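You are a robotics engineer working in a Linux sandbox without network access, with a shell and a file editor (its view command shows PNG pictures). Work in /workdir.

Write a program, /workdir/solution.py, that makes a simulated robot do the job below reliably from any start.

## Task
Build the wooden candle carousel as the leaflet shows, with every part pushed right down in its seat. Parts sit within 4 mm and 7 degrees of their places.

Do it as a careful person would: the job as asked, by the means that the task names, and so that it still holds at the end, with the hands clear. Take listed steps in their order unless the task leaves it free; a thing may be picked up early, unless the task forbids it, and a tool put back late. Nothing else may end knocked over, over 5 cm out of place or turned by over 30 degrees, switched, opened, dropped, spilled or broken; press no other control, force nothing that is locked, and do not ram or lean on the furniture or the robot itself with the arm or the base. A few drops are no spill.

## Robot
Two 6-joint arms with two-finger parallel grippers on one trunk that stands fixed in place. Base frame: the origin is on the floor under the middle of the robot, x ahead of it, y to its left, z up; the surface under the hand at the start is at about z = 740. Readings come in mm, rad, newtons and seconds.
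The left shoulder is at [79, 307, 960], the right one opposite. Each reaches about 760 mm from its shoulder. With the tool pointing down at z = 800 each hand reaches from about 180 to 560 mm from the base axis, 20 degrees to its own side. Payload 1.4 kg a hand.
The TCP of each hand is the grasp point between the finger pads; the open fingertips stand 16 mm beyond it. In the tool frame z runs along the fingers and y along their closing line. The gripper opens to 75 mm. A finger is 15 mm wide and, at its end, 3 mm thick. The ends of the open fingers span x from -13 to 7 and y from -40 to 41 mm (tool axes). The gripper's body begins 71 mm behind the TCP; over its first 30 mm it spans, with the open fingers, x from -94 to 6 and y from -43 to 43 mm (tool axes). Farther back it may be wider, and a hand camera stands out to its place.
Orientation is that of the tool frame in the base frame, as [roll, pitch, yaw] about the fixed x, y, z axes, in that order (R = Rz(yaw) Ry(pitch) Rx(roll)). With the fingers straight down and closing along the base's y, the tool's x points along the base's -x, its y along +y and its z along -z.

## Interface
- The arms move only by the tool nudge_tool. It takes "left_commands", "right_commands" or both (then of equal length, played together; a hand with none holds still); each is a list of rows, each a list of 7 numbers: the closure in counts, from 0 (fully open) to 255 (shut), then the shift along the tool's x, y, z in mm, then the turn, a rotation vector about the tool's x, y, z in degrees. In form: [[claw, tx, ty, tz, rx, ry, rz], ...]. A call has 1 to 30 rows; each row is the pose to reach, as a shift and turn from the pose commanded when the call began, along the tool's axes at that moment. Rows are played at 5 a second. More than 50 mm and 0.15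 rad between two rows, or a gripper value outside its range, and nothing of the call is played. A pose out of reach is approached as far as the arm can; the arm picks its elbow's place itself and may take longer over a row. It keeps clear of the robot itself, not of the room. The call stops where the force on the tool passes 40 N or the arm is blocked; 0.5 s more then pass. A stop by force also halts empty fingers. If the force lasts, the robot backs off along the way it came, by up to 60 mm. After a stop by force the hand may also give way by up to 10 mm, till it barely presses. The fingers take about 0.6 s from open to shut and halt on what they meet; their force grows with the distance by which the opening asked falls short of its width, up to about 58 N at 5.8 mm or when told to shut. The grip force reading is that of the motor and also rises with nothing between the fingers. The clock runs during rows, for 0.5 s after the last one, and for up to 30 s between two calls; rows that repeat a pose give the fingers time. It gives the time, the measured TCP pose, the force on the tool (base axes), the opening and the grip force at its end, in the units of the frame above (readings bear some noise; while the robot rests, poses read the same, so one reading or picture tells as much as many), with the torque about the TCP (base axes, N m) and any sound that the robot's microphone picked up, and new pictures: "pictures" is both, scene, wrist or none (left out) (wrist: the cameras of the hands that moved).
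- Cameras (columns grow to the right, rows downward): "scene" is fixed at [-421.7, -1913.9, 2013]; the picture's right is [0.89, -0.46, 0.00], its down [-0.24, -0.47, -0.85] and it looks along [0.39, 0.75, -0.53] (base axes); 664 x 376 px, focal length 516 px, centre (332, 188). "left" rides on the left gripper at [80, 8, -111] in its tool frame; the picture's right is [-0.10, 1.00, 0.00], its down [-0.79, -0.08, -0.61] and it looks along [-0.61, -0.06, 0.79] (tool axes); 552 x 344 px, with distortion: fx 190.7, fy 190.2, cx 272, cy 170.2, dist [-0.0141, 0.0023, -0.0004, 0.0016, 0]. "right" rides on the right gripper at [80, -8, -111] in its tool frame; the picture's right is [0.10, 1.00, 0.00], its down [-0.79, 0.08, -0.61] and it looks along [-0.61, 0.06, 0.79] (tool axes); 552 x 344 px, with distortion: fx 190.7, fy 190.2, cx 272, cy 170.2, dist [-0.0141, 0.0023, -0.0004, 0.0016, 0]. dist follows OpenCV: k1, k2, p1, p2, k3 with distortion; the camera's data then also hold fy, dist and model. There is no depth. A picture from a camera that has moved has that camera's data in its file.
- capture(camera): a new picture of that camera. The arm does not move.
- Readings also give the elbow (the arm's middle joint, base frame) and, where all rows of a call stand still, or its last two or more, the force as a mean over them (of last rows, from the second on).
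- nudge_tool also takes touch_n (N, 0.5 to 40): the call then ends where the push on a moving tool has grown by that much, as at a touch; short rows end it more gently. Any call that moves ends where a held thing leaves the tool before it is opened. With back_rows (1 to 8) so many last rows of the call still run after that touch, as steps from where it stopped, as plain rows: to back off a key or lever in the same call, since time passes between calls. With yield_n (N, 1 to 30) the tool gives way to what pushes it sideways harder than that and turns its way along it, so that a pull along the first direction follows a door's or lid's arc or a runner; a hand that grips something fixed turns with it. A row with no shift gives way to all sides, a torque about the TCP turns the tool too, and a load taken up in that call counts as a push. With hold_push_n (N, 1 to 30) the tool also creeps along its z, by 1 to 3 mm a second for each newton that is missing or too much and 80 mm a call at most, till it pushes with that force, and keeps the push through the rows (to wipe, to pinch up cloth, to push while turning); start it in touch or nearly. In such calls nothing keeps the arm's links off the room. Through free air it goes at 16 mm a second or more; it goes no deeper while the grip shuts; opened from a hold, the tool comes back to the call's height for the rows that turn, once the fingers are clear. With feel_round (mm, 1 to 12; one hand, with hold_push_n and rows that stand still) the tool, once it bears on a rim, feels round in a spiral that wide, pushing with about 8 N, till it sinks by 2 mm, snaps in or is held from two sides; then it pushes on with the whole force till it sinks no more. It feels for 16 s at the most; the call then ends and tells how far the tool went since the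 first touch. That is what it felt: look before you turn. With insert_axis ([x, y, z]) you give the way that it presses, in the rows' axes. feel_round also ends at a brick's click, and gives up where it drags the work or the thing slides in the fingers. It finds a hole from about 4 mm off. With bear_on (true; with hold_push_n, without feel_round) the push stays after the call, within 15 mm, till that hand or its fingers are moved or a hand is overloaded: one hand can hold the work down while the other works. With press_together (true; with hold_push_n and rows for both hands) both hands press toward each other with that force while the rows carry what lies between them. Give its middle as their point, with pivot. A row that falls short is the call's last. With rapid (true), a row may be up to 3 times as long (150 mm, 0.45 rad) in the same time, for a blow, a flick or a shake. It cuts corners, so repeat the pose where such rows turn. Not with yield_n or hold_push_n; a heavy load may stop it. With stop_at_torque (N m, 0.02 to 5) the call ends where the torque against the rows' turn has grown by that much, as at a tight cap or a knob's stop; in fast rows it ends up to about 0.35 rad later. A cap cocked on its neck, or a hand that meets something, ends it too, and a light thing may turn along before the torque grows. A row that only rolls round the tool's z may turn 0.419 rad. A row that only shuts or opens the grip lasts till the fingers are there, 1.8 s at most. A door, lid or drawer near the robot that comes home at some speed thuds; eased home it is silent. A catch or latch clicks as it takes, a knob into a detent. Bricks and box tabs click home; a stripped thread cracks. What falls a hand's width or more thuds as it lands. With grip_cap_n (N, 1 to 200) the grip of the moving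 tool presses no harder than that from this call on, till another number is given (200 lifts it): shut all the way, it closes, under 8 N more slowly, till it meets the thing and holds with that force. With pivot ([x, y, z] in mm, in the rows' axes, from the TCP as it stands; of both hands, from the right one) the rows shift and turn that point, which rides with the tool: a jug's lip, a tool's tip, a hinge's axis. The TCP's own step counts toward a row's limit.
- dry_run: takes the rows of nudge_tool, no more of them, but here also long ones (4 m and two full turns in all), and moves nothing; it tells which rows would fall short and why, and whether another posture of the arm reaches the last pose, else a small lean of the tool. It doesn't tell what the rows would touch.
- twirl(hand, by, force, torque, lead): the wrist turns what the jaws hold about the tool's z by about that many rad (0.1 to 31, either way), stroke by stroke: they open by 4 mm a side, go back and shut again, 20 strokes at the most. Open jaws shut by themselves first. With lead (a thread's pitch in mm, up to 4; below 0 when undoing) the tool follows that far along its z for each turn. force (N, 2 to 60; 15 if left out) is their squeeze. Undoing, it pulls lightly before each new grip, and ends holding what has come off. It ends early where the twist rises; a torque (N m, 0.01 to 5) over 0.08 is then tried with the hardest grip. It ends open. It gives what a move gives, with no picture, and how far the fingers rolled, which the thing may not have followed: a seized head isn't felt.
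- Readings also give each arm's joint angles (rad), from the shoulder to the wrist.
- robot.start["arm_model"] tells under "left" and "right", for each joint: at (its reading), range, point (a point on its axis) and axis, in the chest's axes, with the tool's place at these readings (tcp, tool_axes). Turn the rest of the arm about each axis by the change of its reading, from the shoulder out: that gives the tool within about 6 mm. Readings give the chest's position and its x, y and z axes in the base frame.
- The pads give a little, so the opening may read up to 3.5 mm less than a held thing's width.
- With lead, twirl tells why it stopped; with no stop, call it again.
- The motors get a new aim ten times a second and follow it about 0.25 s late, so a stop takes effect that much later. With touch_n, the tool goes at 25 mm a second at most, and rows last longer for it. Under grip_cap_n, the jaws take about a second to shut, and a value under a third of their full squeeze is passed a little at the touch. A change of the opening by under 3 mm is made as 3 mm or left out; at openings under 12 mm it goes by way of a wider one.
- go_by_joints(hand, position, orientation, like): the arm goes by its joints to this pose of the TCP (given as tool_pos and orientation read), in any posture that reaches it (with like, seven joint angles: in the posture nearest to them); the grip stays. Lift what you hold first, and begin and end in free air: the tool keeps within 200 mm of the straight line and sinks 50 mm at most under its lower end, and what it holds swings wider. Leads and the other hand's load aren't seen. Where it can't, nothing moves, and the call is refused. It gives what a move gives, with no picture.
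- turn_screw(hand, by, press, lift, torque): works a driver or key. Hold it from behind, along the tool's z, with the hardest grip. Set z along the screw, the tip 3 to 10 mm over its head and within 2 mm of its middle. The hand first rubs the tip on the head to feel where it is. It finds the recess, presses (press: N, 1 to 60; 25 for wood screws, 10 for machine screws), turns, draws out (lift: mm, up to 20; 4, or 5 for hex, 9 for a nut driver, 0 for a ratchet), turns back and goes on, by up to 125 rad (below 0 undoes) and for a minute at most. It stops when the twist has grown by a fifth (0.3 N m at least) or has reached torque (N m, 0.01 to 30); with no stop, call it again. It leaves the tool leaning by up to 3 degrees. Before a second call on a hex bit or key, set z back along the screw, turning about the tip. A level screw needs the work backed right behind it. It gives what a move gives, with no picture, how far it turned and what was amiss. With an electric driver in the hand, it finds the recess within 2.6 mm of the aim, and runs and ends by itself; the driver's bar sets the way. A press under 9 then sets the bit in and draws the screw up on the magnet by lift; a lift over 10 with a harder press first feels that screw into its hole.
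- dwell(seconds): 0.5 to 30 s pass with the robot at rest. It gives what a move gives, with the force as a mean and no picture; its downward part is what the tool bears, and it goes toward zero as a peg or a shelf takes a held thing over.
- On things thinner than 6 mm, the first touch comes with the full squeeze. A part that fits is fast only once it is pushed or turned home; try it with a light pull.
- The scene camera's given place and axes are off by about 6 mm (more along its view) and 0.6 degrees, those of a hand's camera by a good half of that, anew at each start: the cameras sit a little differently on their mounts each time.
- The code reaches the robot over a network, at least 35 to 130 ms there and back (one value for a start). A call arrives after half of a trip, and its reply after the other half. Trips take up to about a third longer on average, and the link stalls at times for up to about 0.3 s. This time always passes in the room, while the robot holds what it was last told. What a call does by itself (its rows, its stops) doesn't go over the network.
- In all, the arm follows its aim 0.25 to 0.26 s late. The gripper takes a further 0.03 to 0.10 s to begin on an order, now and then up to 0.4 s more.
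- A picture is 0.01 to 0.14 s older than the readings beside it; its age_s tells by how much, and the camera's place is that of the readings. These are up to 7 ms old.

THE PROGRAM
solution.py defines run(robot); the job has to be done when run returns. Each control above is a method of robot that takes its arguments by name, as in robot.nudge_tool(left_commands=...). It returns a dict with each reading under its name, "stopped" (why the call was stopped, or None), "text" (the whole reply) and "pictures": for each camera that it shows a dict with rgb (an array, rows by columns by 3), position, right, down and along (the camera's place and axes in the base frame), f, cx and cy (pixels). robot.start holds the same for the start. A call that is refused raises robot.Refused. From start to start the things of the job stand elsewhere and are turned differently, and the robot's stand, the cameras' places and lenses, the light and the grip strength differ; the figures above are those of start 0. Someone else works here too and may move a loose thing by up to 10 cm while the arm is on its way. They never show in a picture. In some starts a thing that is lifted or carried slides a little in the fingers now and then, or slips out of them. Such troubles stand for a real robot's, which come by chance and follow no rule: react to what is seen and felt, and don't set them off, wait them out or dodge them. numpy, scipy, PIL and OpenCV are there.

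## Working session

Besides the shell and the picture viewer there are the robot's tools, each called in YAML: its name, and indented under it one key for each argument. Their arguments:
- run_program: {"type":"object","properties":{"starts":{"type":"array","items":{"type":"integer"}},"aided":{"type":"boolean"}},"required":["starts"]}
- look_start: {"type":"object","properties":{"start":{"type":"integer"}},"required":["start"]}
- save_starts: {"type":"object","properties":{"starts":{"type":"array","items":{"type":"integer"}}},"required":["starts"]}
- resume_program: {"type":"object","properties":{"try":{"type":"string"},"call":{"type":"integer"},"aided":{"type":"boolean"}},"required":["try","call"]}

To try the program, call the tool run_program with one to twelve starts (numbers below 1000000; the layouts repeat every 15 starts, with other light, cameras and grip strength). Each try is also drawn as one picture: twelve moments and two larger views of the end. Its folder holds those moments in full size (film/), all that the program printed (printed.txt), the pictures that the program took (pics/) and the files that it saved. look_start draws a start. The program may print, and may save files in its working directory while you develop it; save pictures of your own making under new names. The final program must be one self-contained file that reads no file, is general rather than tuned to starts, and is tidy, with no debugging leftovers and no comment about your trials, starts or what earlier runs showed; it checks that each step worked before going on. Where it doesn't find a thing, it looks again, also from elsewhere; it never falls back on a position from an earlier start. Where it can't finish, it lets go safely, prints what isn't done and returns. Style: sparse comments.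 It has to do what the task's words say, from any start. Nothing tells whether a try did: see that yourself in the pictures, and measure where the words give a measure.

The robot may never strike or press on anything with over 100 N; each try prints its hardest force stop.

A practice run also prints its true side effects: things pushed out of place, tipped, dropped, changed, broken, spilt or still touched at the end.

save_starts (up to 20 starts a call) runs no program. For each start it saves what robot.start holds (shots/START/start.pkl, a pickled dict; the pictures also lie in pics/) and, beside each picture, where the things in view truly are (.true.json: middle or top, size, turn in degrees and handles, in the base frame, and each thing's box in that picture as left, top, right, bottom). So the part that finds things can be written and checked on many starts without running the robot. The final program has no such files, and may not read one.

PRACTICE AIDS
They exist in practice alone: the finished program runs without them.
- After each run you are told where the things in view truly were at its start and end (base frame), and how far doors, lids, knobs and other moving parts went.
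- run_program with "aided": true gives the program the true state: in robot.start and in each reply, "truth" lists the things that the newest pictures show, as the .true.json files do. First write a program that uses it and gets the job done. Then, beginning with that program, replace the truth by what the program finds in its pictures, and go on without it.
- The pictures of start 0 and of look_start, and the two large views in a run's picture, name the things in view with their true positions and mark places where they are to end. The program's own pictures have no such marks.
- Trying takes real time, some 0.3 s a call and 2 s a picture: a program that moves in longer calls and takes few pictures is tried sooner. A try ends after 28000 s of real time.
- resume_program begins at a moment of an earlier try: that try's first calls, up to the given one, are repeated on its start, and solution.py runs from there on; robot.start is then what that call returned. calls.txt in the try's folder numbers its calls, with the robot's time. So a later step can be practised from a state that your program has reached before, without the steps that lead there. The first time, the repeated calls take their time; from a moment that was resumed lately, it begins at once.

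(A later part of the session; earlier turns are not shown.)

```bash
cd /workdir && cat src/20*.py src/35*.py src/40*.py
```

```text
# ---------------------------------------------------------------- pictures

BARE = 4


def ramp(x, low, high):
    return np.clip((x - low) / (high - low), 0, 1)


def sample(image, uv, how=cv2.INTER_LINEAR):
    shape = uv.shape[:-1]
    flat = uv.reshape(-1, 2).astype(np.float32)
    grid = np.resize(flat, (len(flat) // 512 + 1, 512, 2))
    out = cv2.remap(image, grid, None, how, borderMode=cv2.BORDER_REPLICATE)
    return out.reshape((-1,) + image.shape[2:])[:len(flat)].reshape(shape + image.shape[2:])


def edges(rgb, contrast):
    """Strength and doubled direction of the edges, as two numbers a pixel."""
    image = cv2.GaussianBlur(rgb.astype(np.float32), (0, 0), 0.6)
    gx, gy = (cv2.Scharr(image, -1, *d, scale=1 / 32) for d in ((1, 0), (0, 1)))
    xx, yy, xy, light = (cv2.transform(a, np.ones((1, 3))) for a in (gx * gx, gy * gy, gx * gy, image))
    return np.dstack([xx - yy, 2 * xy]) / (xx + yy + (contrast * (light / 3 + 60)) ** 2)[..., None]


class View:
    """A hand camera's picture with the arm's state."""

    def __init__(self, picture, chain, q, play, opening):
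        self.chain, self.q, self.play, self.opening = chain, q, play, opening
        self.rgb = np.asarray(picture["rgb"])
        self.lens = np.array([picture["f"], picture.get("fy", picture["f"]), picture["cx"], picture["cy"]])
        self.dist = np.array(picture.get("dist", np.zeros(5)), float)
        self.rest = chain.error[REST].copy()
        self.other_hand = hand_bodies(chain.other.place, chain.other.opening)
        self.update()

    def update(self):
        e = self.chain.error.copy()
        e[REST] = self.rest
        self.hand = self.chain.hand(self.q, self.play, e)
        self.camera = self.hand @ self.chain.mount()
        self.eye = self.camera[:3, 3]
        self.focal, self.centre = self.lens[:2] * (1 + e[LENS][0]), self.lens[2:] + e[LENS][1:]

    def jacobian(self):
        """The camera's shift, turn and lens by the arm's errors."""
        return np.r_[self.chain.error_jacobian(self.q, self.play, True), np.eye(ERRORS)[LENS]]

    def project(self, P):
        X = (P - self.eye) @ self.camera[:3, :3]
        z = np.maximum(X[..., 2], 1e-3)
        x, y = np.clip(X[..., 0] / z, -9, 9), np.clip(X[..., 1] / z, -9, 9)
        k1, k2, p1, p2 = self.dist[:4]
        r2 = np.minimum(x * x + y * y, 6)
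        g = 1 + r2 * (k1 + r2 * k2)
        return np.stack([x * g + 2 * p1 * x * y + p2 * (r2 + 2 * x * x),
                         y * g + 2 * p2 * x * y + p1 * (r2 + 2 * y * y)], -1) * self.focal + self.centre

    def rays(self, uv):
        flat = ((np.asarray(uv, float) - self.centre) / self.focal).reshape(-1, 1, 2)
        xy = cv2.undistortPoints(flat, np.eye(3), self.dist).reshape(-1, 2)
        return unit(np.c_[xy, np.ones(len(xy))]) @ self.camera[:3, :3].T

    def on_plane(self, uv, z):
        d = self.rays(uv)
        return self.eye + d * ((z - self.eye[2]) / np.minimum(d[:, 2], -0.02))[:, None]

    def inside(self, uv, margin=2):
        size = np.array(self.rgb.shape[1::-1]) - 1
        return ((uv > margin) & (uv < size - margin)).all(-1)

    def slopes(self, P, normal):
        """How the picture of P moves along normal with P, and with the camera's shift, turn and lens."""
        uv = self.project(P)
        g = np.stack([((self.project(P + 0.01 * e) - uv) * normal).sum(-1) / 0.01 for e in np.eye(3)], -1)
        return g, np.c_[-g, np.cross(g, P - self.eye), ((uv - self.centre) * normal).sum(-1), normal]

    def hand_bodies(self):
        return hand_bodies(self.hand, self.opening)[:3] + self.other_hand

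    def clear_of_hand(self):
        uv = np.stack(np.meshgrid(np.arange(0, self.rgb.shape[1], 4), np.arange(0, self.rgb.shape[0], 4)), -1)
        hidden = hides(self.hand_bodies(), self.eye, self.eye + 300 * self.rays(uv.reshape(-1, 2)), 3)
        mask = cv2.resize((~hidden).reshape(uv.shape[:2]).astype(np.uint8), self.rgb.shape[1::-1])
        return cv2.erode(mask, np.ones((11, 11)))

    def covered(self, bodies):
        mask = np.zeros(self.rgb.shape[:2], np.uint8)
        for shape, T in bodies:
            for corners in shape.hulls:
                P = apply(T, corners)
                if ((P - self.eye) @ self.camera[:3, 2]).min() > 20:
                    cv2.fillConvexPoly(mask, cv2.convexHull(self.project(P).round().astype(np.int32)), 1)
        return mask

    def sight(self, P):
        """How well the view shows these points: 0 where it doesn't, more from nearby and from above."""
        uv, d = self.project(P), self.eye - P
        return self.inside(uv, 6) * sample(self.clear_of_hand, uv) * (0.3 + unit(d)[..., 2].clip(0)) * (300 / norm(d)) ** 2

    def colours(self):
        """How much each pixel looks like wood, red, green, white and bare table."""
        image = cv2.GaussianBlur(self.rgb.astype(np.float32), (0, 0), 0.7)
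        uv = np.stack(np.meshgrid(np.arange(4, image.shape[1], 8), np.arange(4, image.shape[0], 8)), -1)
        ground, seen = self.on_plane(uv.reshape(-1, 2), TABLE), sample(image, uv)
        plain = (abs(ground[:, 0] - 430) < 330) & ~hides(self.hand_bodies(), self.eye, ground, 3)
        plain = plain.reshape(uv.shape[:2]) & (np.ptp(seen / self.chain.cast, axis=2) < 0.09 * (seen.mean(2) + 10))
        table = np.clip(np.median(seen[plain], 0), 30, 170) if plain.sum() > 20 else 90 * self.chain.cast
        level = shine = seen.mean(2) / table.mean()
        for limit in (9, 1.35, 1.2, 1.15, 1.15):
            weight = (plain & (level < limit * shine)).astype(np.float32)
            shine = ((cv2.GaussianBlur(level * weight, (0, 0), 5) + 0.01) / (cv2.GaussianBlur(weight, (0, 0), 5) + 0.01))
        r, g, b = np.moveaxis((image + 6) / (table + 6), -1, 0)
        light = (r + g + b) / 3
        red = ramp((r - 2 * g + b) / light, 0.25, 0.6) * ramp((r - g) / light, 0.25, 0.5)
        green = ramp((g - np.maximum(r, b)) / light, 0.06, 0.2)
        bright = ramp(light / cv2.resize(np.clip(shine, 0.9, 1.9), light.shape[::-1]), 1.35, 1.7)
        bright = np.maximum(bright, ramp(image.min(2), 215, 245))
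        warm = ramp((r - b) / light, 0.1, 0.26)
        wood = np.maximum(warm * (1 - red) * (1 - green) * ramp((g - b) / light, -0.02, 0.06), bright * 0.8)
        white = bright * (1 - ramp((r - b) / light, 0.2, 0.4))
        bare = (1 - ramp(np.maximum(abs(r - b), abs(g - (r + b) / 2)) / light, 0.08, 0.22)) * (1 - bright)
        return (np.dstack([wood, red, green, white, bare]) * 255).astype(np.uint8)

    @functools.lru_cache(20)
    def edge_map(self, blur):
        if not blur:
            return edges(self.rgb, 0.1)
        return cv2.GaussianBlur(self.edge_map(0), (0, 0), blur) * np.hypot(1, 0.7 * blur)


def colour_cast(views):
    """The colour of the table in front of the robot, at a brightness of 1."""
    P = np.stack(np.meshgrid(np.arange(220, 660, 20), np.arange(-300, 320, 20), TABLE), -1).reshape(-1, 3)
    seen = np.concatenate([sample(view.rgb, view.project(P))[view.sight(P) > 0] for view in views]) + 1.0
    tints = seen / seen.mean(1, keepdims=True)
    off = norm(tints - np.median(tints, 0))
    return tints[off < np.median(off)].mean(0)


# ---------------------------------------------------------------- fitting shapes to pictures

PROBES = np.arange(-5, 5.1, 0.5)
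PICTURE_SPREAD = np.array([0.15, 0.15, 0.3])  # px: shift and swelling of one thing in one picture


class Outline:
    """The edges of a placed shape that a view shows, with the picture's edges near them."""

    def __init__(self, view, shape, T, others, spacing=2.5, only_holes=False):
        eye = apply(inv(T), view.eye)
        rows = shape.outline(eye)
        rows = rows[rows[:, 10] == 1] if only_holes else rows
        P = apply(T, rows[:, :3])
        uv = view.project(P)
        along, out = (view.project(P + 0.1 * rows[:, k:k + 3] @ T[:3, :3].T) - uv for k in (3, 6))
        normal = unit(along[:, ::-1] * [1, -1])
        normal *= np.where((normal * out).sum(1) < 0, -1, 1)[:, None]
        k = np.nonzero(view.inside(uv, 5))[0]
        k = k[~shape.hides(eye, rows[k, :3])]
        k = k[np.unique(np.floor(np.c_[uv[k] / spacing, normal[k] * 1.4 + 0.5]) @ [1, 1e3, 1e6, 1e7], return_index=True)[1]]
        k = k[~hides(others, view.eye, P[k], 0.7) & ~hides(view.hand_bodies(), view.eye, P[k], 1.2)]
        self.view, self.P, self.uv, self.normal = view, P[k], uv[k], normal[k]
        self.colour, self.kind = rows[k, 9].astype(int), rows[k, 10].astype(int)

    def measure(self):
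        """Finds, along each normal, where the picture's edges lie and how well they suit."""
        grid = self.uv[:, None] + PROBES[:, None] * self.normal[:, None]
        along = 0.7 * self.normal[:, None, ::-1] * [1, -1]
        image = self.view.rgb.astype(np.float32)
        profile = sum(sample(image, grid + s * along, cv2.INTER_CUBIC) for s in (-1, 0, 1)) / 3
        change = profile[:, 2:] - profile[:, :-2]
        steep = norm(change)
        before, here, after = steep[:, :-2], steep[:, 1:-1], steep[:, 2:]
        self.places = PROBES[2:-2] + 0.25 * (after - before) / np.maximum(2 * here - before - after, 1e-6)
        self.merit = ((here > before) & (here >= after)) * here ** 2 / (here ** 2 + (0.08 * profile[:, 2:-2].mean(2) + 5) ** 2)
        inner = sample(self.view.colours, grid[:, 2:-2] - 1.5 * self.normal[:, None]) / 255
        own = np.take_along_axis(inner, self.colour[:, None, None], 2)[..., 0]
        light = np.pad(profile.mean(2) + 10, ((0, 0), (1, 1)), "edge")
        pale = ramp(light[:, :-6] / light[:, 6:], 1.15, 1.4) * (1 - inner[..., RED]) * (1 - inner[..., GREEN])
        own = np.maximum(own, 0.75 * pale * np.isin(self.colour, (WOOD, WHITE))[:, None])
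        darker = change[:, 1:-1].sum(2) < 0
        kind = self.kind[:, None]
        self.merit *= (0.25 + 0.75 * own) * np.where(kind == 1, darker, np.where(kind == 2, 0.5, 1))

    def nearest(self, shift, scale):
        weight = self.merit * (1 + ((self.places - shift[:, None]) / scale) ** 2) ** -2
        best, each = weight.argmax(1), np.arange(len(weight))
        return self.places[each, best], weight[each, best]


def align(shapes, expected, guesses, views, others, spread, rounds=2):
    """Fits the shapes' places and the cameras to the edges, from the guesses on.

    spread is the covariance of the shapes' twists (6 each) and the cameras' (9 each). Gives the
    places, the normal equations of these unknowns and, for each shape and view, how many edge
    points were looked for and how many found.
    """
    n, places = len(spread), list(guesses)
    change = np.zeros(n)
    for turn_ in range(rounds):
        terms = []
        for (i, shape), (j, view) in itertools.product(enumerate(shapes), enumerate(views)):
            around = others + [body for k, body in enumerate(zip(shapes, places)) if k != i]
            o = Outline(view, shape, places[i], around)
            if len(o.P) < 6:
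                continue
            o.measure()
            g, by_camera = view.slopes(o.P, o.normal)
            J = np.c_[g, np.cross(o.P - places[i][:3, 3], g), by_camera, o.normal, o.kind != 2]
            change[6 * i:6 * i + 6] = offset(places[i], expected[i])
            columns = np.r_[6 * i + np.arange(6), 6 * len(shapes) + 9 * j + np.arange(9)]
            terms.append((i, j, o, J, columns, J[:, :6] @ change[6 * i:6 * i + 6], np.zeros(3)))
        for scale in (3, 2.2, 1.6, 1.2, 1, 0.9)[3 * bool(turn_):]:
            H, g, seen = np.zeros((n, n)), np.zeros(n), np.zeros((len(shapes), len(views), 2))
            for i, j, o, J, columns, made, blur in terms:
                place, weight = o.nearest(J @ np.r_[change[columns], blur] - made, scale)
                seen[i, j] = (o.kind < 2).sum(), weight[o.kind < 2].sum()
                weight = weight / 0.5 ** 2
                Hk, gk = J.T @ (J * weight[:, None]), J.T @ (weight * (place + made))
                loose = np.linalg.inv(Hk[15:, 15:] + np.diag(PICTURE_SPREAD ** -2))
                blur[:] = loose @ (gk[15:] - Hk[15:, :15] @ change[columns])
                H[np.ix_(columns, columns)] += Hk[:15, :15] - Hk[:15, 15:] @ loose @ Hk[15:, :15]
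                g[columns] += gk[:15] - Hk[:15, 15:] @ loose @ gk[15:]
            change = spread @ np.linalg.solve(np.eye(n) + H @ spread, g)
        places = [moved(T, change[6 * i:6 * i + 6]) for i, T in enumerate(expected)]
    return places, H, g, seen


def likeness(outlines, T, trials, blur):
    """How well the pictures suit each of the trial places, for outlines that were drawn at T."""
    total, count = np.zeros(len(trials)), 1e-3
    for o in outlines:
        uv = o.view.project(apply(trials @ inv(T), o.P))
        nx, ny = o.normal.T
        edge = sample(o.view.edge_map(blur), uv)
        edge = np.maximum(edge[..., 0] * (nx * nx - ny * ny) + edge[..., 1] * 2 * nx * ny, 0)
        inner = sample(o.view.colours, uv - 1.3 * o.normal) / 255
        own = np.take_along_axis(inner, o.colour[None, :, None], 2)[..., 0]
        total += ((edge * (0.4 + 0.6 * own) + 0.25 * (own - inner[..., BARE])) * (o.kind < 2)).sum(1)
        count += (o.kind < 2).sum()
    return total / count


def intrusion(part, places, solids):
    """How deep the part would lie in the table or in one of the solids."""
    P = apply(places, coarse(part, 6)).astype(np.float32)
    depths = [-shape.gap(apply(inv(T), P)).min(-1) for shape, T in solids
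              if norm(apply(T, shape.middle) - P.mean((0, 1))) < shape.radius + part.radius]
    return np.max(depths + [TABLE - apply(places, part.corners)[..., 2].min(-1)], 0)


def search(bodies, views, others, spread, blurs=(4, 2.5, 2.5, 1.5, 1.5, 0.8), solids=None):
    """Moves the bodies as one to where they suit the pictures best. spread is the covariance of the first one's twist."""
    origin = T = bodies[0][1]
    for blur in blurs:
        placed = [(shape, T @ inv(origin) @ at) for shape, at in bodies]
        outlines = [Outline(view, *body, others + placed[:k] + placed[k + 1:], 3 + 1.5 * np.sqrt(blur * body[0].radius / 30))
                    for view in views for k, body in enumerate(placed)]
        twists = RANDOM.multivariate_normal(np.zeros(6), spread, 300, check_valid="ignore")
        merit = likeness([o for o in outlines if len(o.P)], T, moved(T, twists), blur)
        if solids is not None:
            merit -= 0.02 * np.maximum(intrusion(bodies[0][0], moved(T, twists), solids) - 1.5, 0)
        best = twists[np.argsort(-merit)[:20]]
        T, spread = moved(T, best[:6].mean(0)), 0.9 * np.cov(best.T) + 0.1 * spread
    return T


def agreement(seen):
    """The share of the edges that were found, for each shape."""
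    return seen[..., 1].sum(-1) / (seen[..., 0].sum(-1) + 5)

# ---------------------------------------------------------------- what is where

ON_TABLE = np.array([4, 4, 0.3, 0.002, 0.002, 0.08])
PICTURE_AGE = np.array([0.05] * 3 + [3e-4] * 3 + [1e-4, 0.03, 0.03])


def carried(by):
    """The twist of a point that lies at this offset from the origin of a twisted body."""
    return np.block([[np.eye(3), -skew(by)], [np.zeros((3, 3)), np.eye(3)]])


class Thing:
    """A part and its place in its holder: the table (None), a hand or another thing."""

    def __init__(self, part, local, holder, first):
        self.part, self.local, self.holder, self.columns = part, local, holder, slice(first, first + 6)
        self.seat, self.width, self.least, self.failures, self.retries, self.studied = None, None, 0.22, 0, 0, False

    @property
    def place(self):
        return self.local if self.holder is None else self.holder.place @ self.local

    @property
    def body(self):
        return self.part, self.place

    @property
    def middle(self):
        return apply(self.place, self.part.middle)

    @property
    def lies(self):
        return abs(self.place[2, 2]) < 0.9

    @property
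    def holders(self):
        return self.holder.holders + [self.holder] if isinstance(self.holder, Thing) else []

    def rides_on(self, other):
        return self is other or other in self.holders


class World:
    """A Kalman filter over both arms' errors and the places of all things."""

    def __init__(self, arms, covariance):
        self.arms, self.P, self.things = arms, covariance, []
        self.postures = [arm.q for arm in arms]
        self.clutter, self.span = np.zeros((0, 3)), (-300, 300)

    def add(self, part, place):
        self.things.append(Thing(part, place, None, len(self.P)))
        self.P = np.pad(self.P, (0, 6))
        return self.things[-1]

    def all(self, part):
        return [t for t in self.things if t.part is part]

    def bodies(self, but=()):
        return [t.body for t in self.things if t not in but]

    def loosen(self, thing, spread, about=None):
        """Lets the thing have shifted and turned by so much, along its holder's axes."""
        A = carried(np.zeros(3) if about is None else -thing.local[:3, :3] @ about) * spread
        self.P[thing.columns, thing.columns] += A @ A.T

    def put(self, thing, local, spread, holder=None):
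        thing.local, thing.holder = local, holder
        self.P[thing.columns], self.P[:, thing.columns] = 0, 0
        self.loosen(thing, spread)

    def refresh(self):
        """What was left over of an arm's errors fades as its posture changes."""
        for k, arm in enumerate(self.arms):
            change = norm(arm.q - self.postures[k])
            if change > 0.002:
                kept, rows = 0.92 * np.exp(-(change / 0.4) ** 2), np.arange(REST.start, REST.stop) + k * ERRORS
                arm.error[REST] *= kept
                self.P[rows] *= kept
                self.P[:, rows] *= kept
                self.P[rows, rows] += (1 - kept ** 2) * ERROR_SPREAD[REST] ** 2
                self.postures[k] = arm.q

    def jacobian(self, node):
        J = np.zeros((6, len(self.P)))
        if isinstance(node, Thing):
            outer = np.eye(4) if node.holder is None else node.holder.place
            J = carried(outer[:3, :3] @ node.local[:3, 3]) @ self.jacobian(node.holder)
            J[:, node.columns] += np.kron(np.eye(2), outer[:3, :3])
        elif node is not None:
            J[:, self.arms.index(node) * ERRORS + np.arange(ERRORS)] = node.error_jacobian(node.q, node.play, False)
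        return J

    def relative(self, thing, holder):
        """The thing's place in the holder's frame, and its Jacobian."""
        outer = np.eye(4) if holder is None else holder.place
        J = self.jacobian(thing) - carried(thing.place[:3, 3] - outer[:3, 3]) @ self.jacobian(holder)
        return inv(outer) @ thing.place, np.kron(np.eye(2), outer[:3, :3].T) @ J

    def doubt(self, thing, holder=None, at=np.zeros(3)):
        """Standard deviations of a point of the thing and of its turn, in the holder's frame."""
        self.refresh()
        local, J = self.relative(thing, holder)
        J = carried(local[:3, :3] @ at) @ J
        return np.sqrt(np.maximum(np.diag(J @ self.P @ J.T), 0))

    def hand_over(self, thing, holder):
        self.refresh()
        thing.local, J = self.relative(thing, holder)
        thing.holder = holder
        self.P[thing.columns] = J @ self.P
        self.P[:, thing.columns] = self.P @ J.T

    def update(self, M, H, g, noise=0):
        """Takes in normal equations about M times the state."""
        PM = self.P @ M.T
        gain = np.linalg.solve((np.eye(len(M)) + H @ (M @ PM + noise)).T, PM.T).T
        step = gain @ g
        self.P -= gain @ H @ PM.T
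        self.P = (self.P + self.P.T) / 2
        for k, arm in enumerate(self.arms):
            arm.error += step[k * ERRORS:(k + 1) * ERRORS]
        for thing in self.things:
            thing.local = moved(thing.local, step[thing.columns])

    def pin(self, thing, holder, local, spread):
        """Takes in that the thing lies at this place in the holder's frame."""
        self.refresh()
        now, J = self.relative(thing, holder)
        weights = np.asarray(spread, float) ** -2
        self.update(J, np.diag(weights), weights * offset(local, now))

    def fit(self, things, views, guesses=None):
        """Fits things to views without taking the result in."""
        self.refresh()
        rows, noise = [self.jacobian(t) for t in things], np.zeros((6 * len(things) + 9 * len(views),) * 2)
        for j, view in enumerate(views):
            current = norm(view.q - view.chain.q) < 0.002
            if current:
                view.rest = view.chain.error[REST].copy()
            view.update()
            J, k = view.jacobian(), slice(6 * len(things) + 9 * j, 6 * len(things) + 9 * j + 9)
            noise[k, k] = np.diag(PICTURE_AGE ** 2)
            if not current:
                noise[k, k] += (J[:, REST] * ERROR_SPREAD[REST] ** 2) @ J[:, REST].T
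                J[:, REST] = 0
            first = self.arms.index(view.chain) * ERRORS
            rows.append(np.pad(J, ((0, 0), (first, len(self.P) - first - ERRORS))))
        M, expected = np.concatenate(rows), [t.place for t in things]
        places, H, g, seen = align([t.part for t in things], expected, guesses or expected, views,
                                   self.bodies(things), M @ self.P @ M.T + noise)
        return places, seen, (M, H, g, noise)
```

```bash
cd /workdir && cat src/45*.py src/50*.py src/55*.py src/60*.py
```

```text
# ---------------------------------------------------------------- free room

def ball(centre, radius):
    return Round([(0.6 * radius, -radius), (radius, -0.4 * radius), (radius, 0.4 * radius), (0.6 * radius, radius)]).corners + centre


BODY = Shape([box((-95, 6.5), (-43, 43), (-92, -62)), box((-97, -60), (-25, 25), (-111, -90)),
              Round([(30, -205), (30, -90)], at=(-45, 0)), box((-20, 70), (-12, 12), (-129, -119)), Block(CAMERA.corners[:8])])
BODY_TIPS = np.concatenate([CAMERA.corners[:8], PALM.corners[:8], ring(30, 20) * 30 + [-45, 0, -205]])
FINGERTIPS = np.array([(6.5, 0, 16), (-5, 0, 16), (-13, 0, 2), (-32, 0, -18)])
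CHEST = Shape([box((-60, 160), (-440, 440), (700, 872)), box((-60, 30), (-70, 70), (872, 1400))]
              + [Round([(58, 872), (58, 990), (30, 1025)], at=(60, y)) for y in (-300, 300)])


def links(arm, Q):
    """The arm between its elbow and its hand as rods: two ends and a radius."""
    P, axes, T = arm.frames(Q)
    across = axes[..., 3, :] * 15
    return [(P[..., 2, :], P[..., 3, :], 45), (P[..., 3, :] - across, P[..., 3, :] + across, 42),
            (P[..., 3, :], apply(T, arm.wrist) + axes[..., 4, :] * -65, 38)]


def parked(arm):
    return arm.ik(pose([290, 510 * arm.sign, 1040]) @ aimed(0.7 * arm.sign, 0.3))[0]


def is_parked(arm):
    return norm(arm.q - parked(arm)) < 0.12


@functools.lru_cache(12)
def arm_cloud(arm, posture):
    """Points that lie well around the arm."""
    q = np.array(posture)
    rods = links(arm, q) + [(*arm.frames(q)[0][1:3], 50)] + [(*apply(arm.fk(q), [[x, 0, -120], [0, 0, -20]]), 45) for x in (-60, 70)]
    return thinned(np.concatenate([ball(p, r + 25) for a, b, r in rods for p in between(a, b, 25)]), 20)


def near_box(P, corners, margin):
    return P[((P > corners.min(0) - margin) & (P < corners.max(0) + margin)).all(1)]


def least_gap(shape, T, P, opening=None):
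    """For each place of the shape, the least gap to the points. With opening, of a pair of fingers."""
    least = np.full(len(T), FAR)
    P = near_box(P, T[:, :3, 3], norm(shape.middle) + shape.radius + FAR + OPEN / 2) if len(T) else P
    for k in range(0, len(T), 16):
        some = T[k:k + 16]
        centres = apply(some, shape.middle * [1, opening is None, 1])
        half = 0 if opening is None else np.broadcast_to(opening, len(T))[k:k + 16, None] / 2
        near = near_box(P, centres, shape.radius + FAR + np.max(half))
        if len(near):
            back = inv(some).astype(np.float32)
            X = near @ back[:, :3, :3].swapaxes(1, 2) + back[:, None, :3, 3]
            if opening is not None:
                X[..., 1] = abs(X[..., 1]) - half
            least[k:k + 16] = shape.gap(X).min(1)
    return least


class Room:
    """What an arm has to keep clear of, as points. The other arm is parked, or in each of the given postures."""

    def __init__(self, world, arm, but=(), spacing=2.5, postures=None):
        self.arm, self.span, self.clutter = arm, world.span, cKDTree(world.clutter)
        bodies = [t.body for t in world.things if t not in but and t.holder is not arm]
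        clouds = [arm_cloud(arm.other, tuple(q.round(2))) for q in ([parked(arm.other)] if postures is None else postures)]
        self.points = np.concatenate([apply(T, coarse(shape, spacing)) for shape, T in bodies]
                                     + [world.clutter, *clouds]).astype(np.float32)
        self.tall = cKDTree(thinned(self.points[self.points[:, 2] > TABLE + 15], 12))

    def around(self, centre, radius):
        nearby = copy.copy(self)
        nearby.points = self.points[norm(self.points - centre) < radius]
        return nearby

    @staticmethod
    def fingertips(T, opening):
        """How high the fingers stay over the table."""
        return T[:, 2, 3] + (T[:, 2, :3] @ FINGERTIPS.T).min(-1) - abs(T[:, 2, 1]) * (opening / 2 + 3) - TABLE

    def fingers(self, T, opening, table=True):
        return np.minimum(least_gap(FINGER, T, self.points, opening), self.fingertips(T, opening) if table else FAR)

    def body(self, T):
        tips = apply(T, BODY_TIPS)
        return np.min([least_gap(BODY, T, self.points), tips[..., 2].min(-1) - TABLE, CHEST.distance(tips).min(-1)], 0)

    def links(self, Q):
        rods = links(self.arm, Q)
        P = [(a + t * (b - a), r) for (a, b, r), count in zip(rods, (7, 2, 3)) for t in np.linspace(0, 1, count)]
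        P, radius = np.array([p for p, _ in P]), np.array([r for _, r in P])[:, None]
        gaps = np.minimum(self.tall.query(P, distance_upper_bound=45 + FAR)[0], P[..., 2] - TABLE)
        gaps[-3:] = np.minimum(gaps[-3:], CHEST.distance(P[-3:]))
        return (gaps - radius).min(0)

    def load(self, part, T):
        return np.minimum(least_gap(part, T, self.points), apply(T, part.corners)[..., 2].min(-1) - TABLE)

    def gaps(self, Q, opening, held=None):
        """The least gap of the arm, its hand and what it holds, at each of these motor angles."""
        T = self.arm.hand(Q)
        gaps = [self.fingers(T, opening), self.body(T), self.links(Q)]
        return np.min(gaps + ([self.load(held.part, T @ held.local)] if held else []), 0)

    def way(self, start, goal, opening, held, margin):
        """Corners of a free way between two postures. Near its ends it may be as tight as they are."""
        arm, ends = self.arm, np.array([start, goal])
        tight, spots = self.gaps(ends, opening, held), arm.fk(ends)

        def free(a, b):
            Q = np.linspace(a, b, int(abs(b - a).max() / 0.03) + 2)
            for some in (Q[3::6], Q):
                if len(some):
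                    T = arm.fk(some)
                    away = norm(offset(T[:, None], spots) * [1, 1, 1, 100, 100, 100])
                    need = np.minimum((np.minimum(tight - 2, 6) + 0.006 * margin * np.maximum(away - 30, 0)).min(1), margin)
                    if (T[:, 2, 3] > 1200).any() or (self.gaps(some, opening, held) < need).any():
                        return False
            return True

        if free(start, goal):
            return [start, goal]
        trees = [[start]], [[goal]]
        for k in range(160):
            grown, other = trees[k % 2], trees[1 - k % 2]
            chain = grown[RANDOM.integers(len(grown)) if k > 12 else 0]
            far = arm.fk(chain[-1] + RANDOM.uniform(0, 0.1 + 0.6 * (k > 5)) * (other[0][0] - chain[-1]))
            inward = unit((arm.points[0] - far[:3, 3]) * [1, 1, 0])
            far = moved(far, np.r_[UP * RANDOM.uniform(30, 200) + inward * RANDOM.uniform(0, 120) * (k % 4 > 1), 0, 0, 0]
                        + RANDOM.normal(size=6) * [1, 1, 0, 0.01, 0.01, 0.01] * min(k, 40))
            q, room = arm.ik(far)
            if room < 0.05 or not free(chain[-1], q):
                continue
            grown.append(chain + [q])
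            for rest in sorted(other, key=lambda c: norm(c[-1] - q) + norm(np.diff(c, axis=0)).sum())[:3]:
                if free(q, rest[-1]):
                    corners = grown[-1] + rest[::-1]
                    return shortened(corners[::-1] if k % 2 else corners, free)
        return None


def shortened(corners, free):
    k = 1
    while k < len(corners) - 1:
        if free(corners[k - 1], corners[k + 1]):
            del corners[k]
        else:
            k += 1
    return corners


@functools.cache
def coarse(shape, spacing):
    return thinned(shape.surface, spacing * (1.6 if shape.radius > 95 else 1))

# ---------------------------------------------------------------- grasps

BACK = pose([0, 0, -35])
RISE = 32
ALL_ROUND = np.arange(0, 360, 7.5)


def pinches(centres, closings, depths, cost=0.0, tilts=ALL_ROUND):
    """Tool poses with the pads at these depths on the centres, and their costs."""
    y = unit(closings)
    z = unit(np.cross(y, np.where(abs(y[:, 2:]) > 0.9, EX, UP)))
    frames = pose(R=np.stack([np.cross(y, z), y, z], -1))[:, None] @ turn(EY, (90 - np.array(tilts)) * DEG)
    G = np.array([pose(c) @ frames @ pose([(d - 8) / -6, 0, -d]) for d in depths for c in centres]).reshape(-1, 4, 4)
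    return G, np.repeat(cost + 0.012 * np.maximum(np.array(depths) - 4, 0) ** 2, len(G) // len(depths))


def about(axis, first, rolls, leans=(0,)):
    """Both senses of the directions that first takes when it leans toward axis and rolls about it."""
    near = np.concatenate([rotation(np.outer(rolls, axis) * DEG) @ (first * np.cos(a * DEG) + axis * np.sin(a * DEG))
                           for a in leans])
    return np.r_[near, -near]


def rod(heights, depths, cost=0.0, leans=(0,), tilts=ALL_ROUND):
    return pinches(np.outer(heights, UP), about(UP, EY, range(0, 180, 15), leans), depths, cost, tilts)


def bar(xs, z, closings, depths, cost=0.0):
    return pinches([(x, 0, z) for x in xs], closings, depths, cost)


def grasp_families(part):
    """The grasps that are fit for seating the part, and those that will only carry it."""
    square, askew = np.array([EY, -EY]), (-14, 14)
    if part is CROSSBAR:
        return ([bar((-58, -46, -34, -22, 22, 34, 46, 58), 8, square, (8, 10, 12))],
                [bar((-58, -30, 30, 58), 7, about(EX, EY, range(-20, 21, 10), (-12, 0, 12)), (7, 9, 11, 13), 1)])
    if part is VANE:
        return ([bar((13, 17), 7.5, square, (7, 10))],
                [bar((10, 20), 6.35, about(EX, EY, range(0, 180, 15), (-15, 0, 15)), (4, 9, 12), 1),
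                 bar([60], 7.35, about(EX, BLADE[:3, 1], [0], (-10, 0, 10)), (12, 14), 3),
                 bar((60, 76), 7.35, about(EX, BLADE[:3, 2], [0]), (4, 10), 2)])
    if part is HUB:
        return [rod((22, 24), (10, 12))], [rod([33.4], (4, 10), 1, (-25, 0, 25)), rod([7.5], (9, 12), 1)]
    if part is TURNTABLE:
        return [rod((19, 21, 23), (8, 10, 12), tilts=(55.5, 57, 58.5, 60))], [rod((19, 22), (8, 11))]
    if part is TREE:
        return [rod([29.5], (5, 9)), rod([44.5], (5, 9), 0.7)], [rod([28.5], (6, 11), 1.5, askew)]
    if part is BASE:
        return [rod([29], (9, 11))], []
    heights = {SPINDLE: (110, 130, 150), PILLAR: (62, 78, 94), CANDLE: (38, 46, 54)}[part]
    return [rod(heights, (1, 7, 13))], [rod([part.middle[2]], (7, 13), 1.5, askew)]


def opening_for(width):
    return np.minimum(width + 18, OPEN)


def cheapest(cost, count, scatter=1.0):
    k = np.nonzero(np.isfinite(cost))[0]
    return k[np.argsort(cost[k] + scatter * RANDOM.normal(size=len(k)))[:count]]


def penalty(x, least, ample):
    return np.where(x < least, np.inf, 2 * (np.maximum(ample - x, 0) / (ample - least)) ** 2)


def stretch(arm, T, least):
    """What it would cost the arm to reach T, were there nothing but the table."""
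    cost = np.full(T.shape[:-2], np.inf)
    k = (norm(T[..., :2, 3] - arm.points[0, :2]) < 790) & (T[..., 2, 2] < 0.3)
    k[k] = (T[k][:, 2, :3] @ BODY_TIPS.T).min(-1) + T[k][:, 2, 3] > TABLE + 5
    k[k] = arm.ik(T[k])[1] > least - 0.15
    q, slack = arm.solve(T[k])
    cost[k] = penalty(slack, least, 0.3) + 0.5 * (q[:, 4] - np.pi / 2) ** 2 + 0.15 * q[:, 5] ** 2
    return cost


def tightness(room, T, opening, grace):
    q, slack = room.arm.solve(T)
    cost = penalty(room.fingers(T, opening, False), 1 - grace, 6) + penalty(np.minimum(room.body(T), room.links(q)), 5 - grace, 20)
    return np.where(slack < 0.025 - 0.005 * grace, np.inf, cost)


def crowding(room, T, opening, lift, grace=0.0):
    """What it costs to be at T between the things in the room, to back off from there and to rise by lift."""
    cost = np.where(room.fingertips(T, opening) < 1 - grace, np.inf, 0)
    for poses in (T, T @ BACK, shifted(T, UP * lift)):
        k = np.isfinite(cost)
        cost[k] = np.maximum(cost[k], tightness(room, poses[k], opening[k], grace))
    return cost


def arrival(room, step, goals, grasps, width, grace=0.0):
    """What it costs to bring a part to the goals: to seat it if a step is given, else to set it down."""
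    T = goals @ grasps
    cost = crowding(room, T, opening_for(width), step.lift if step else 30, grace)
    k = np.isfinite(cost)
    if step and step.part in PEGS and k.any():
        lean = np.c_[np.zeros((k.sum(), 3)), np.cross(UP, unit(T[k, :3, 1] * [1, 1, 0])) * PEGS[step.part][0]]
        leaning = [moved(shifted(goals[k], UP * step.depth), s * lean) @ inv(goals[k]) @ T[k] for s in (1, -1)]
        cost[k] = np.maximum(cost[k], np.minimum(*(tightness(room, L, width[k], grace) for L in leaning)))
    return cost


@functools.cache
class Grasps:
    """All grasps of a part, as tool poses in its frame."""

    def __init__(self, part):
        exact, rough = grasp_families(part)
        self.part = part
        self.poses, self.cost = (np.concatenate(c) for c in zip(*exact, *rough))
        self.exact = np.arange(len(self.cost)) < sum(len(cost) for _, cost in exact)
        self.width = np.full(len(self.cost), np.nan)

    def squeeze(self, k):
        """Centres the jaws on the part, measures their width and rules out grasps that bear badly."""
        points = np.r_[self.part.surface, self.part.edges[:, :3]].astype(np.float32)
        k = k[np.isnan(self.width[k])]
        for some in np.array_split(np.sort(k), len(k) // 64 + 1) if len(k) else ():
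            G = self.poses[some]
            x, y, z = np.moveaxis(apply(inv(G), near_box(points, G[:, :3, 3], 60)), -1, 0)
            outside = np.max([x - 6.5, z - 16, 0.8 * (np.minimum(-5 + 0.57 * (z - 16), -13 + 0.95 * (z - 2)) - x)], 0)
            firm, touched = (np.stack([np.where(on_pad, s * y, -99).max(1) for s in (1, -1)], -1)
                             for on_pad in ((outside < -2) & (z > -18), outside < 1.2))
            G, width = G @ pose(np.outer(firm @ [0.5, -0.5], EY)), firm.sum(1)
            good = ((touched - firm).max(1) < 1.8) & (width > 2) & (width < OPEN - 10)
            good &= least_gap(BODY, G, coarse(self.part, 5)) > 6
            for depth in (0, -12, -24):
                good[good] = least_gap(FINGER, G[good] @ pose([0, 0, depth]), coarse(self.part, 2.5),
                                       opening_for(width[good])) > 2.5
            self.poses[some], self.width[some], self.cost[some] = G, width, np.where(good, self.cost[some], np.inf)

    def at(self, room, place, exact, lift):
        """The grasps with which the arm can take the part from this place, and their costs."""
        T = place @ self.poses
        cost = np.where((self.exact | (not exact)) & (room.fingertips(T, 20) > 0), self.cost, np.inf)
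        cost[np.isfinite(cost)] += stretch(room.arm, T[np.isfinite(cost)], 0.03)
        k = cheapest(cost, 1500, 1.5)
        self.squeeze(k)
        k = k[np.isfinite(self.cost[k])][:700]
        cost = cost[k] + crowding(room.around(place[:3, 3], 380), place @ self.poses[k], opening_for(self.width[k]), lift)
        return k[np.isfinite(cost)], cost[np.isfinite(cost)]

    def pairs(self, room, k, cost, goals, goal_cost, step):
        """The costs of bringing the part to each goal with each of these grasps."""
        rough = cost[:, None] + goal_cost + stretch(room.arm, goals @ self.poses[k, None], 0.1 if step else 0.04)
        total, tried = np.full(rough.shape, np.inf), cheapest(rough.ravel(), 4000, 1.2)
        for some in np.split(tried, range(800, len(tried), 800)):
            i, j = np.divmod(some[np.argsort(some % len(goals))], len(goals))
            total[i, j] = rough[i, j] + arrival(room, step, goals[j], self.poses[k[i]], self.width[k[i]])
            if np.isfinite(total).sum() > 60:
                break
        return total

# ---------------------------------------------------------------- plans

def put_downs(thing):
    """Ways to set a thing on the table: as it is let go, as it comes to lie, and a cost."""
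    part = thing.part
    if part is VANE:
        ways = [(resting(part, ON_BLADE + t * (ON_SIDE - ON_BLADE), 8 * t), resting(part, ON_BLADE), 2 * t) for t in (0, 0.35, 0.6)]
    else:
        ups = [(UP, 0)] * (part not in (PILLAR, SPINDLE)) + [(LYING.get(part), 1)] * (part in LYING)
        ways = [(resting(part, up), resting(part, up), cost) for up, cost in ups]
    return 3 * ways + [(resting(part, thing.place[2, :3], above), ways[0][1], 9 + above / 4) for above in (2, 10)]


class Plan:
    """One arm takes a thing with one grasp to one of some goals."""

    def __init__(self, arm=None, grasps=None, k=None, goal=None, index=None, cost=np.inf):
        self.arm, self.goal, self.index, self.cost = arm, goal, index, cost
        if arm:
            self.k, self.grasp, self.width = k, grasps.poses[k], grasps.width[k]


def carry_plan(rooms, thing, goals, goal_cost, step=None):
    """The best way to bring the thing to one of the goals in one go."""
    grasps, best = Grasps(thing.part), Plan()
    for room in rooms:
        if not (norm(goals[:, :2, 3] - room.arm.points[0, :2]) < 760).any():
            continue
        k, cost = grasps.at(room, thing.place, bool(step), RISE)
        cost = cost + (seating_cost(thing.part, grasps.poses[k]) if step else 0)
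        some = cheapest(cost, max(40000 // len(goals), 60), 1.5)
        total = grasps.pairs(room, k[some], cost[some], goals, goal_cost, step)
        if total.size and total.min() < best.cost:
            i, j = np.unravel_index(total.argmin(), total.shape)
            best = Plan(room.arm, grasps, k[some[i]], goals[j], j, total.min())
    return best


def seating_cost(part, G):
    """The hand's camera should see the end that goes in, and the grip should be near it."""
    tip = apply(inv(G), TIPS.get(part, np.zeros(3)))
    sight = np.arctan2(80 - tip[:, 0], 111 + tip[:, 2]) / DEG
    tilt = np.arctan2(-G[:, 2, 0], -G[:, 2, 2]) / DEG
    return 3 * ramp(-sight, -6, 2) + 0.012 * norm(tip) + ramp(abs(tilt - 42), 12, 45) * 2


def seating_grasps(room, part, goals, goal_cost):
    """Some of the best grasps with which the arm could seat the part, and their costs."""
    grasps = Grasps(part)
    cost = np.where(grasps.exact, grasps.cost + seating_cost(part, grasps.poses), np.inf)
    k = cheapest(cost, 700, 2)
    grasps.squeeze(k)
    k = k[np.isfinite(grasps.cost[k])][:max(40000 // len(goals), 60)]
    cost = grasps.pairs(room, k, cost[k], goals, goal_cost, STEP_OF[part]).min(1)
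    best = cheapest(cost, 50)
    return k[best], cost[best]


def floor_plan(room):
    """Points over which nothing should be put."""
    return thinned(room.points[room.points[:, 2] < TABLE + 130] * [1, 1, 0], 5) + UP * (TABLE + 8)


def free_spots(room, thing, count):
    """Random places on the table where the thing would lie clear of all others: as let go, as lying, cost."""
    part, ways = thing.part, put_downs(thing)
    way = RANDOM.integers(len(ways), size=count)
    spot = pose(np.c_[RANDOM.uniform(250, 620, count), np.sort(RANDOM.uniform(*room.span, count)), np.zeros(count)])
    spot = spot @ turn(UP, RANDOM.uniform(0, 2 * np.pi, count))
    let_go, lying, cost = (np.array(c)[way] for c in zip(*ways))
    roll = turn(UP, RANDOM.uniform(0, 2 * np.pi, count) * (not part.turns))
    let_go, lying = spot @ let_go @ roll, spot @ lying @ roll
    cost = cost + penalty(least_gap(part, lying, floor_plan(room)), 12, FAR)
    cost += penalty(room.clutter.query(apply(lying, part.middle))[0] - part.radius, 25, 60)
    k = np.isfinite(cost)
    return let_go[k], lying[k], cost[k]


def fetch_plan(rooms, seating_rooms, thing, goals, goal_cost):
    """The best way to set the thing down where a grasp that can seat it will be at hand."""
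    part, grasps = thing.part, Grasps(thing.part)
    let_go, lying, cost = free_spots(rooms[0], thing, 3500)
    onward = np.full(len(cost), 25.0)
    for room, seating_room in zip(rooms, seating_rooms):
        k, seating = seating_grasps(seating_room, part, goals, goal_cost)
        if len(k):
            T = lying[:, None] @ grasps.poses[k]
            total = seating + stretch(room.arm, T, 0.1)
            tried = np.argsort(total, 1)[:, :3]
            good = cheapest(np.take_along_axis(total, tried, 1)[:, -1], 400)
            for j in tried.T:
                good = np.sort(good)
                more = crowding(room, T[good, j[good]], opening_for(grasps.width[k[j[good]]]), RISE)
                onward[good] = np.minimum(onward[good], total[good, j[good]] + more)
            onward = np.minimum(onward, 12 + abs(norm(lying[:, :2, 3] - room.arm.points[0, :2]) - 340) / 25)
    cost = cost + onward + norm(lying[:, :3, 3] - thing.middle) / 400
    best = np.union1d(cheapest(cost, 250), cheapest(cost, 200, 10))
    plan = carry_plan(rooms, thing, let_go[best], cost[best])
    plan.lying = lying[best[plan.index]] if plan.arm else None
    return plan

# ---------------------------------------------------------------- survey

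# From the shoulder, outward positive: azimuth, radius, height, tilt, lean, roll.
SURVEY = [(48, 480, 1015, 32, 0, 95), (22, 530, 1010, 41, 12, 105), (-6, 520, 1030, 39, -12, 100), (-34, 540, 1015, 42, 5, 90),
          (-55, 380, 1020, 18, 0, 20), (-30, 290, 1015, 4, -14, -45), (-8, 400, 1070, 28, 10, 0), (12, 240, 1010, -2, 0, 25),
          (45, 320, 1030, 12, 16, -20), (30, 500, 1020, 36, -8, -90), (0, 540, 1010, 41, 10, -105), (-28, 500, 1040, 38, -10, -100),
          (-48, 520, 1015, 38, 0, -80)]


def survey_poses(arm):
    poses = []
    for azimuth, radius, height, tilt, lean, roll in SURVEY:
        azimuth, lean, roll = np.array([azimuth, lean, roll]) * arm.sign * DEG
        spot = [*arm.points[0, :2] + radius * np.array([np.cos(azimuth), np.sin(azimuth)]), height]
        poses.append(pose(spot) @ aimed(azimuth, tilt * DEG) @ turn(EX, lean) @ turn(UP, roll))
    return np.array(poses)


def survey(arms):
    """Pictures of the table from well above all things, one arm at a time."""
    views = [arm.view() for arm in arms]
    for arm in arms:
        arm.move(arm.path([arm.q, parked(arm)], 40))
    for arm in arms:
        for q in arm.solve(survey_poses(arm))[0]:
            arm.move(arm.path([arm.q, q], 40))
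            views.append(arm.view())
        arm.move(arm.path([arm.q, parked(arm)], 40))
    return views
```

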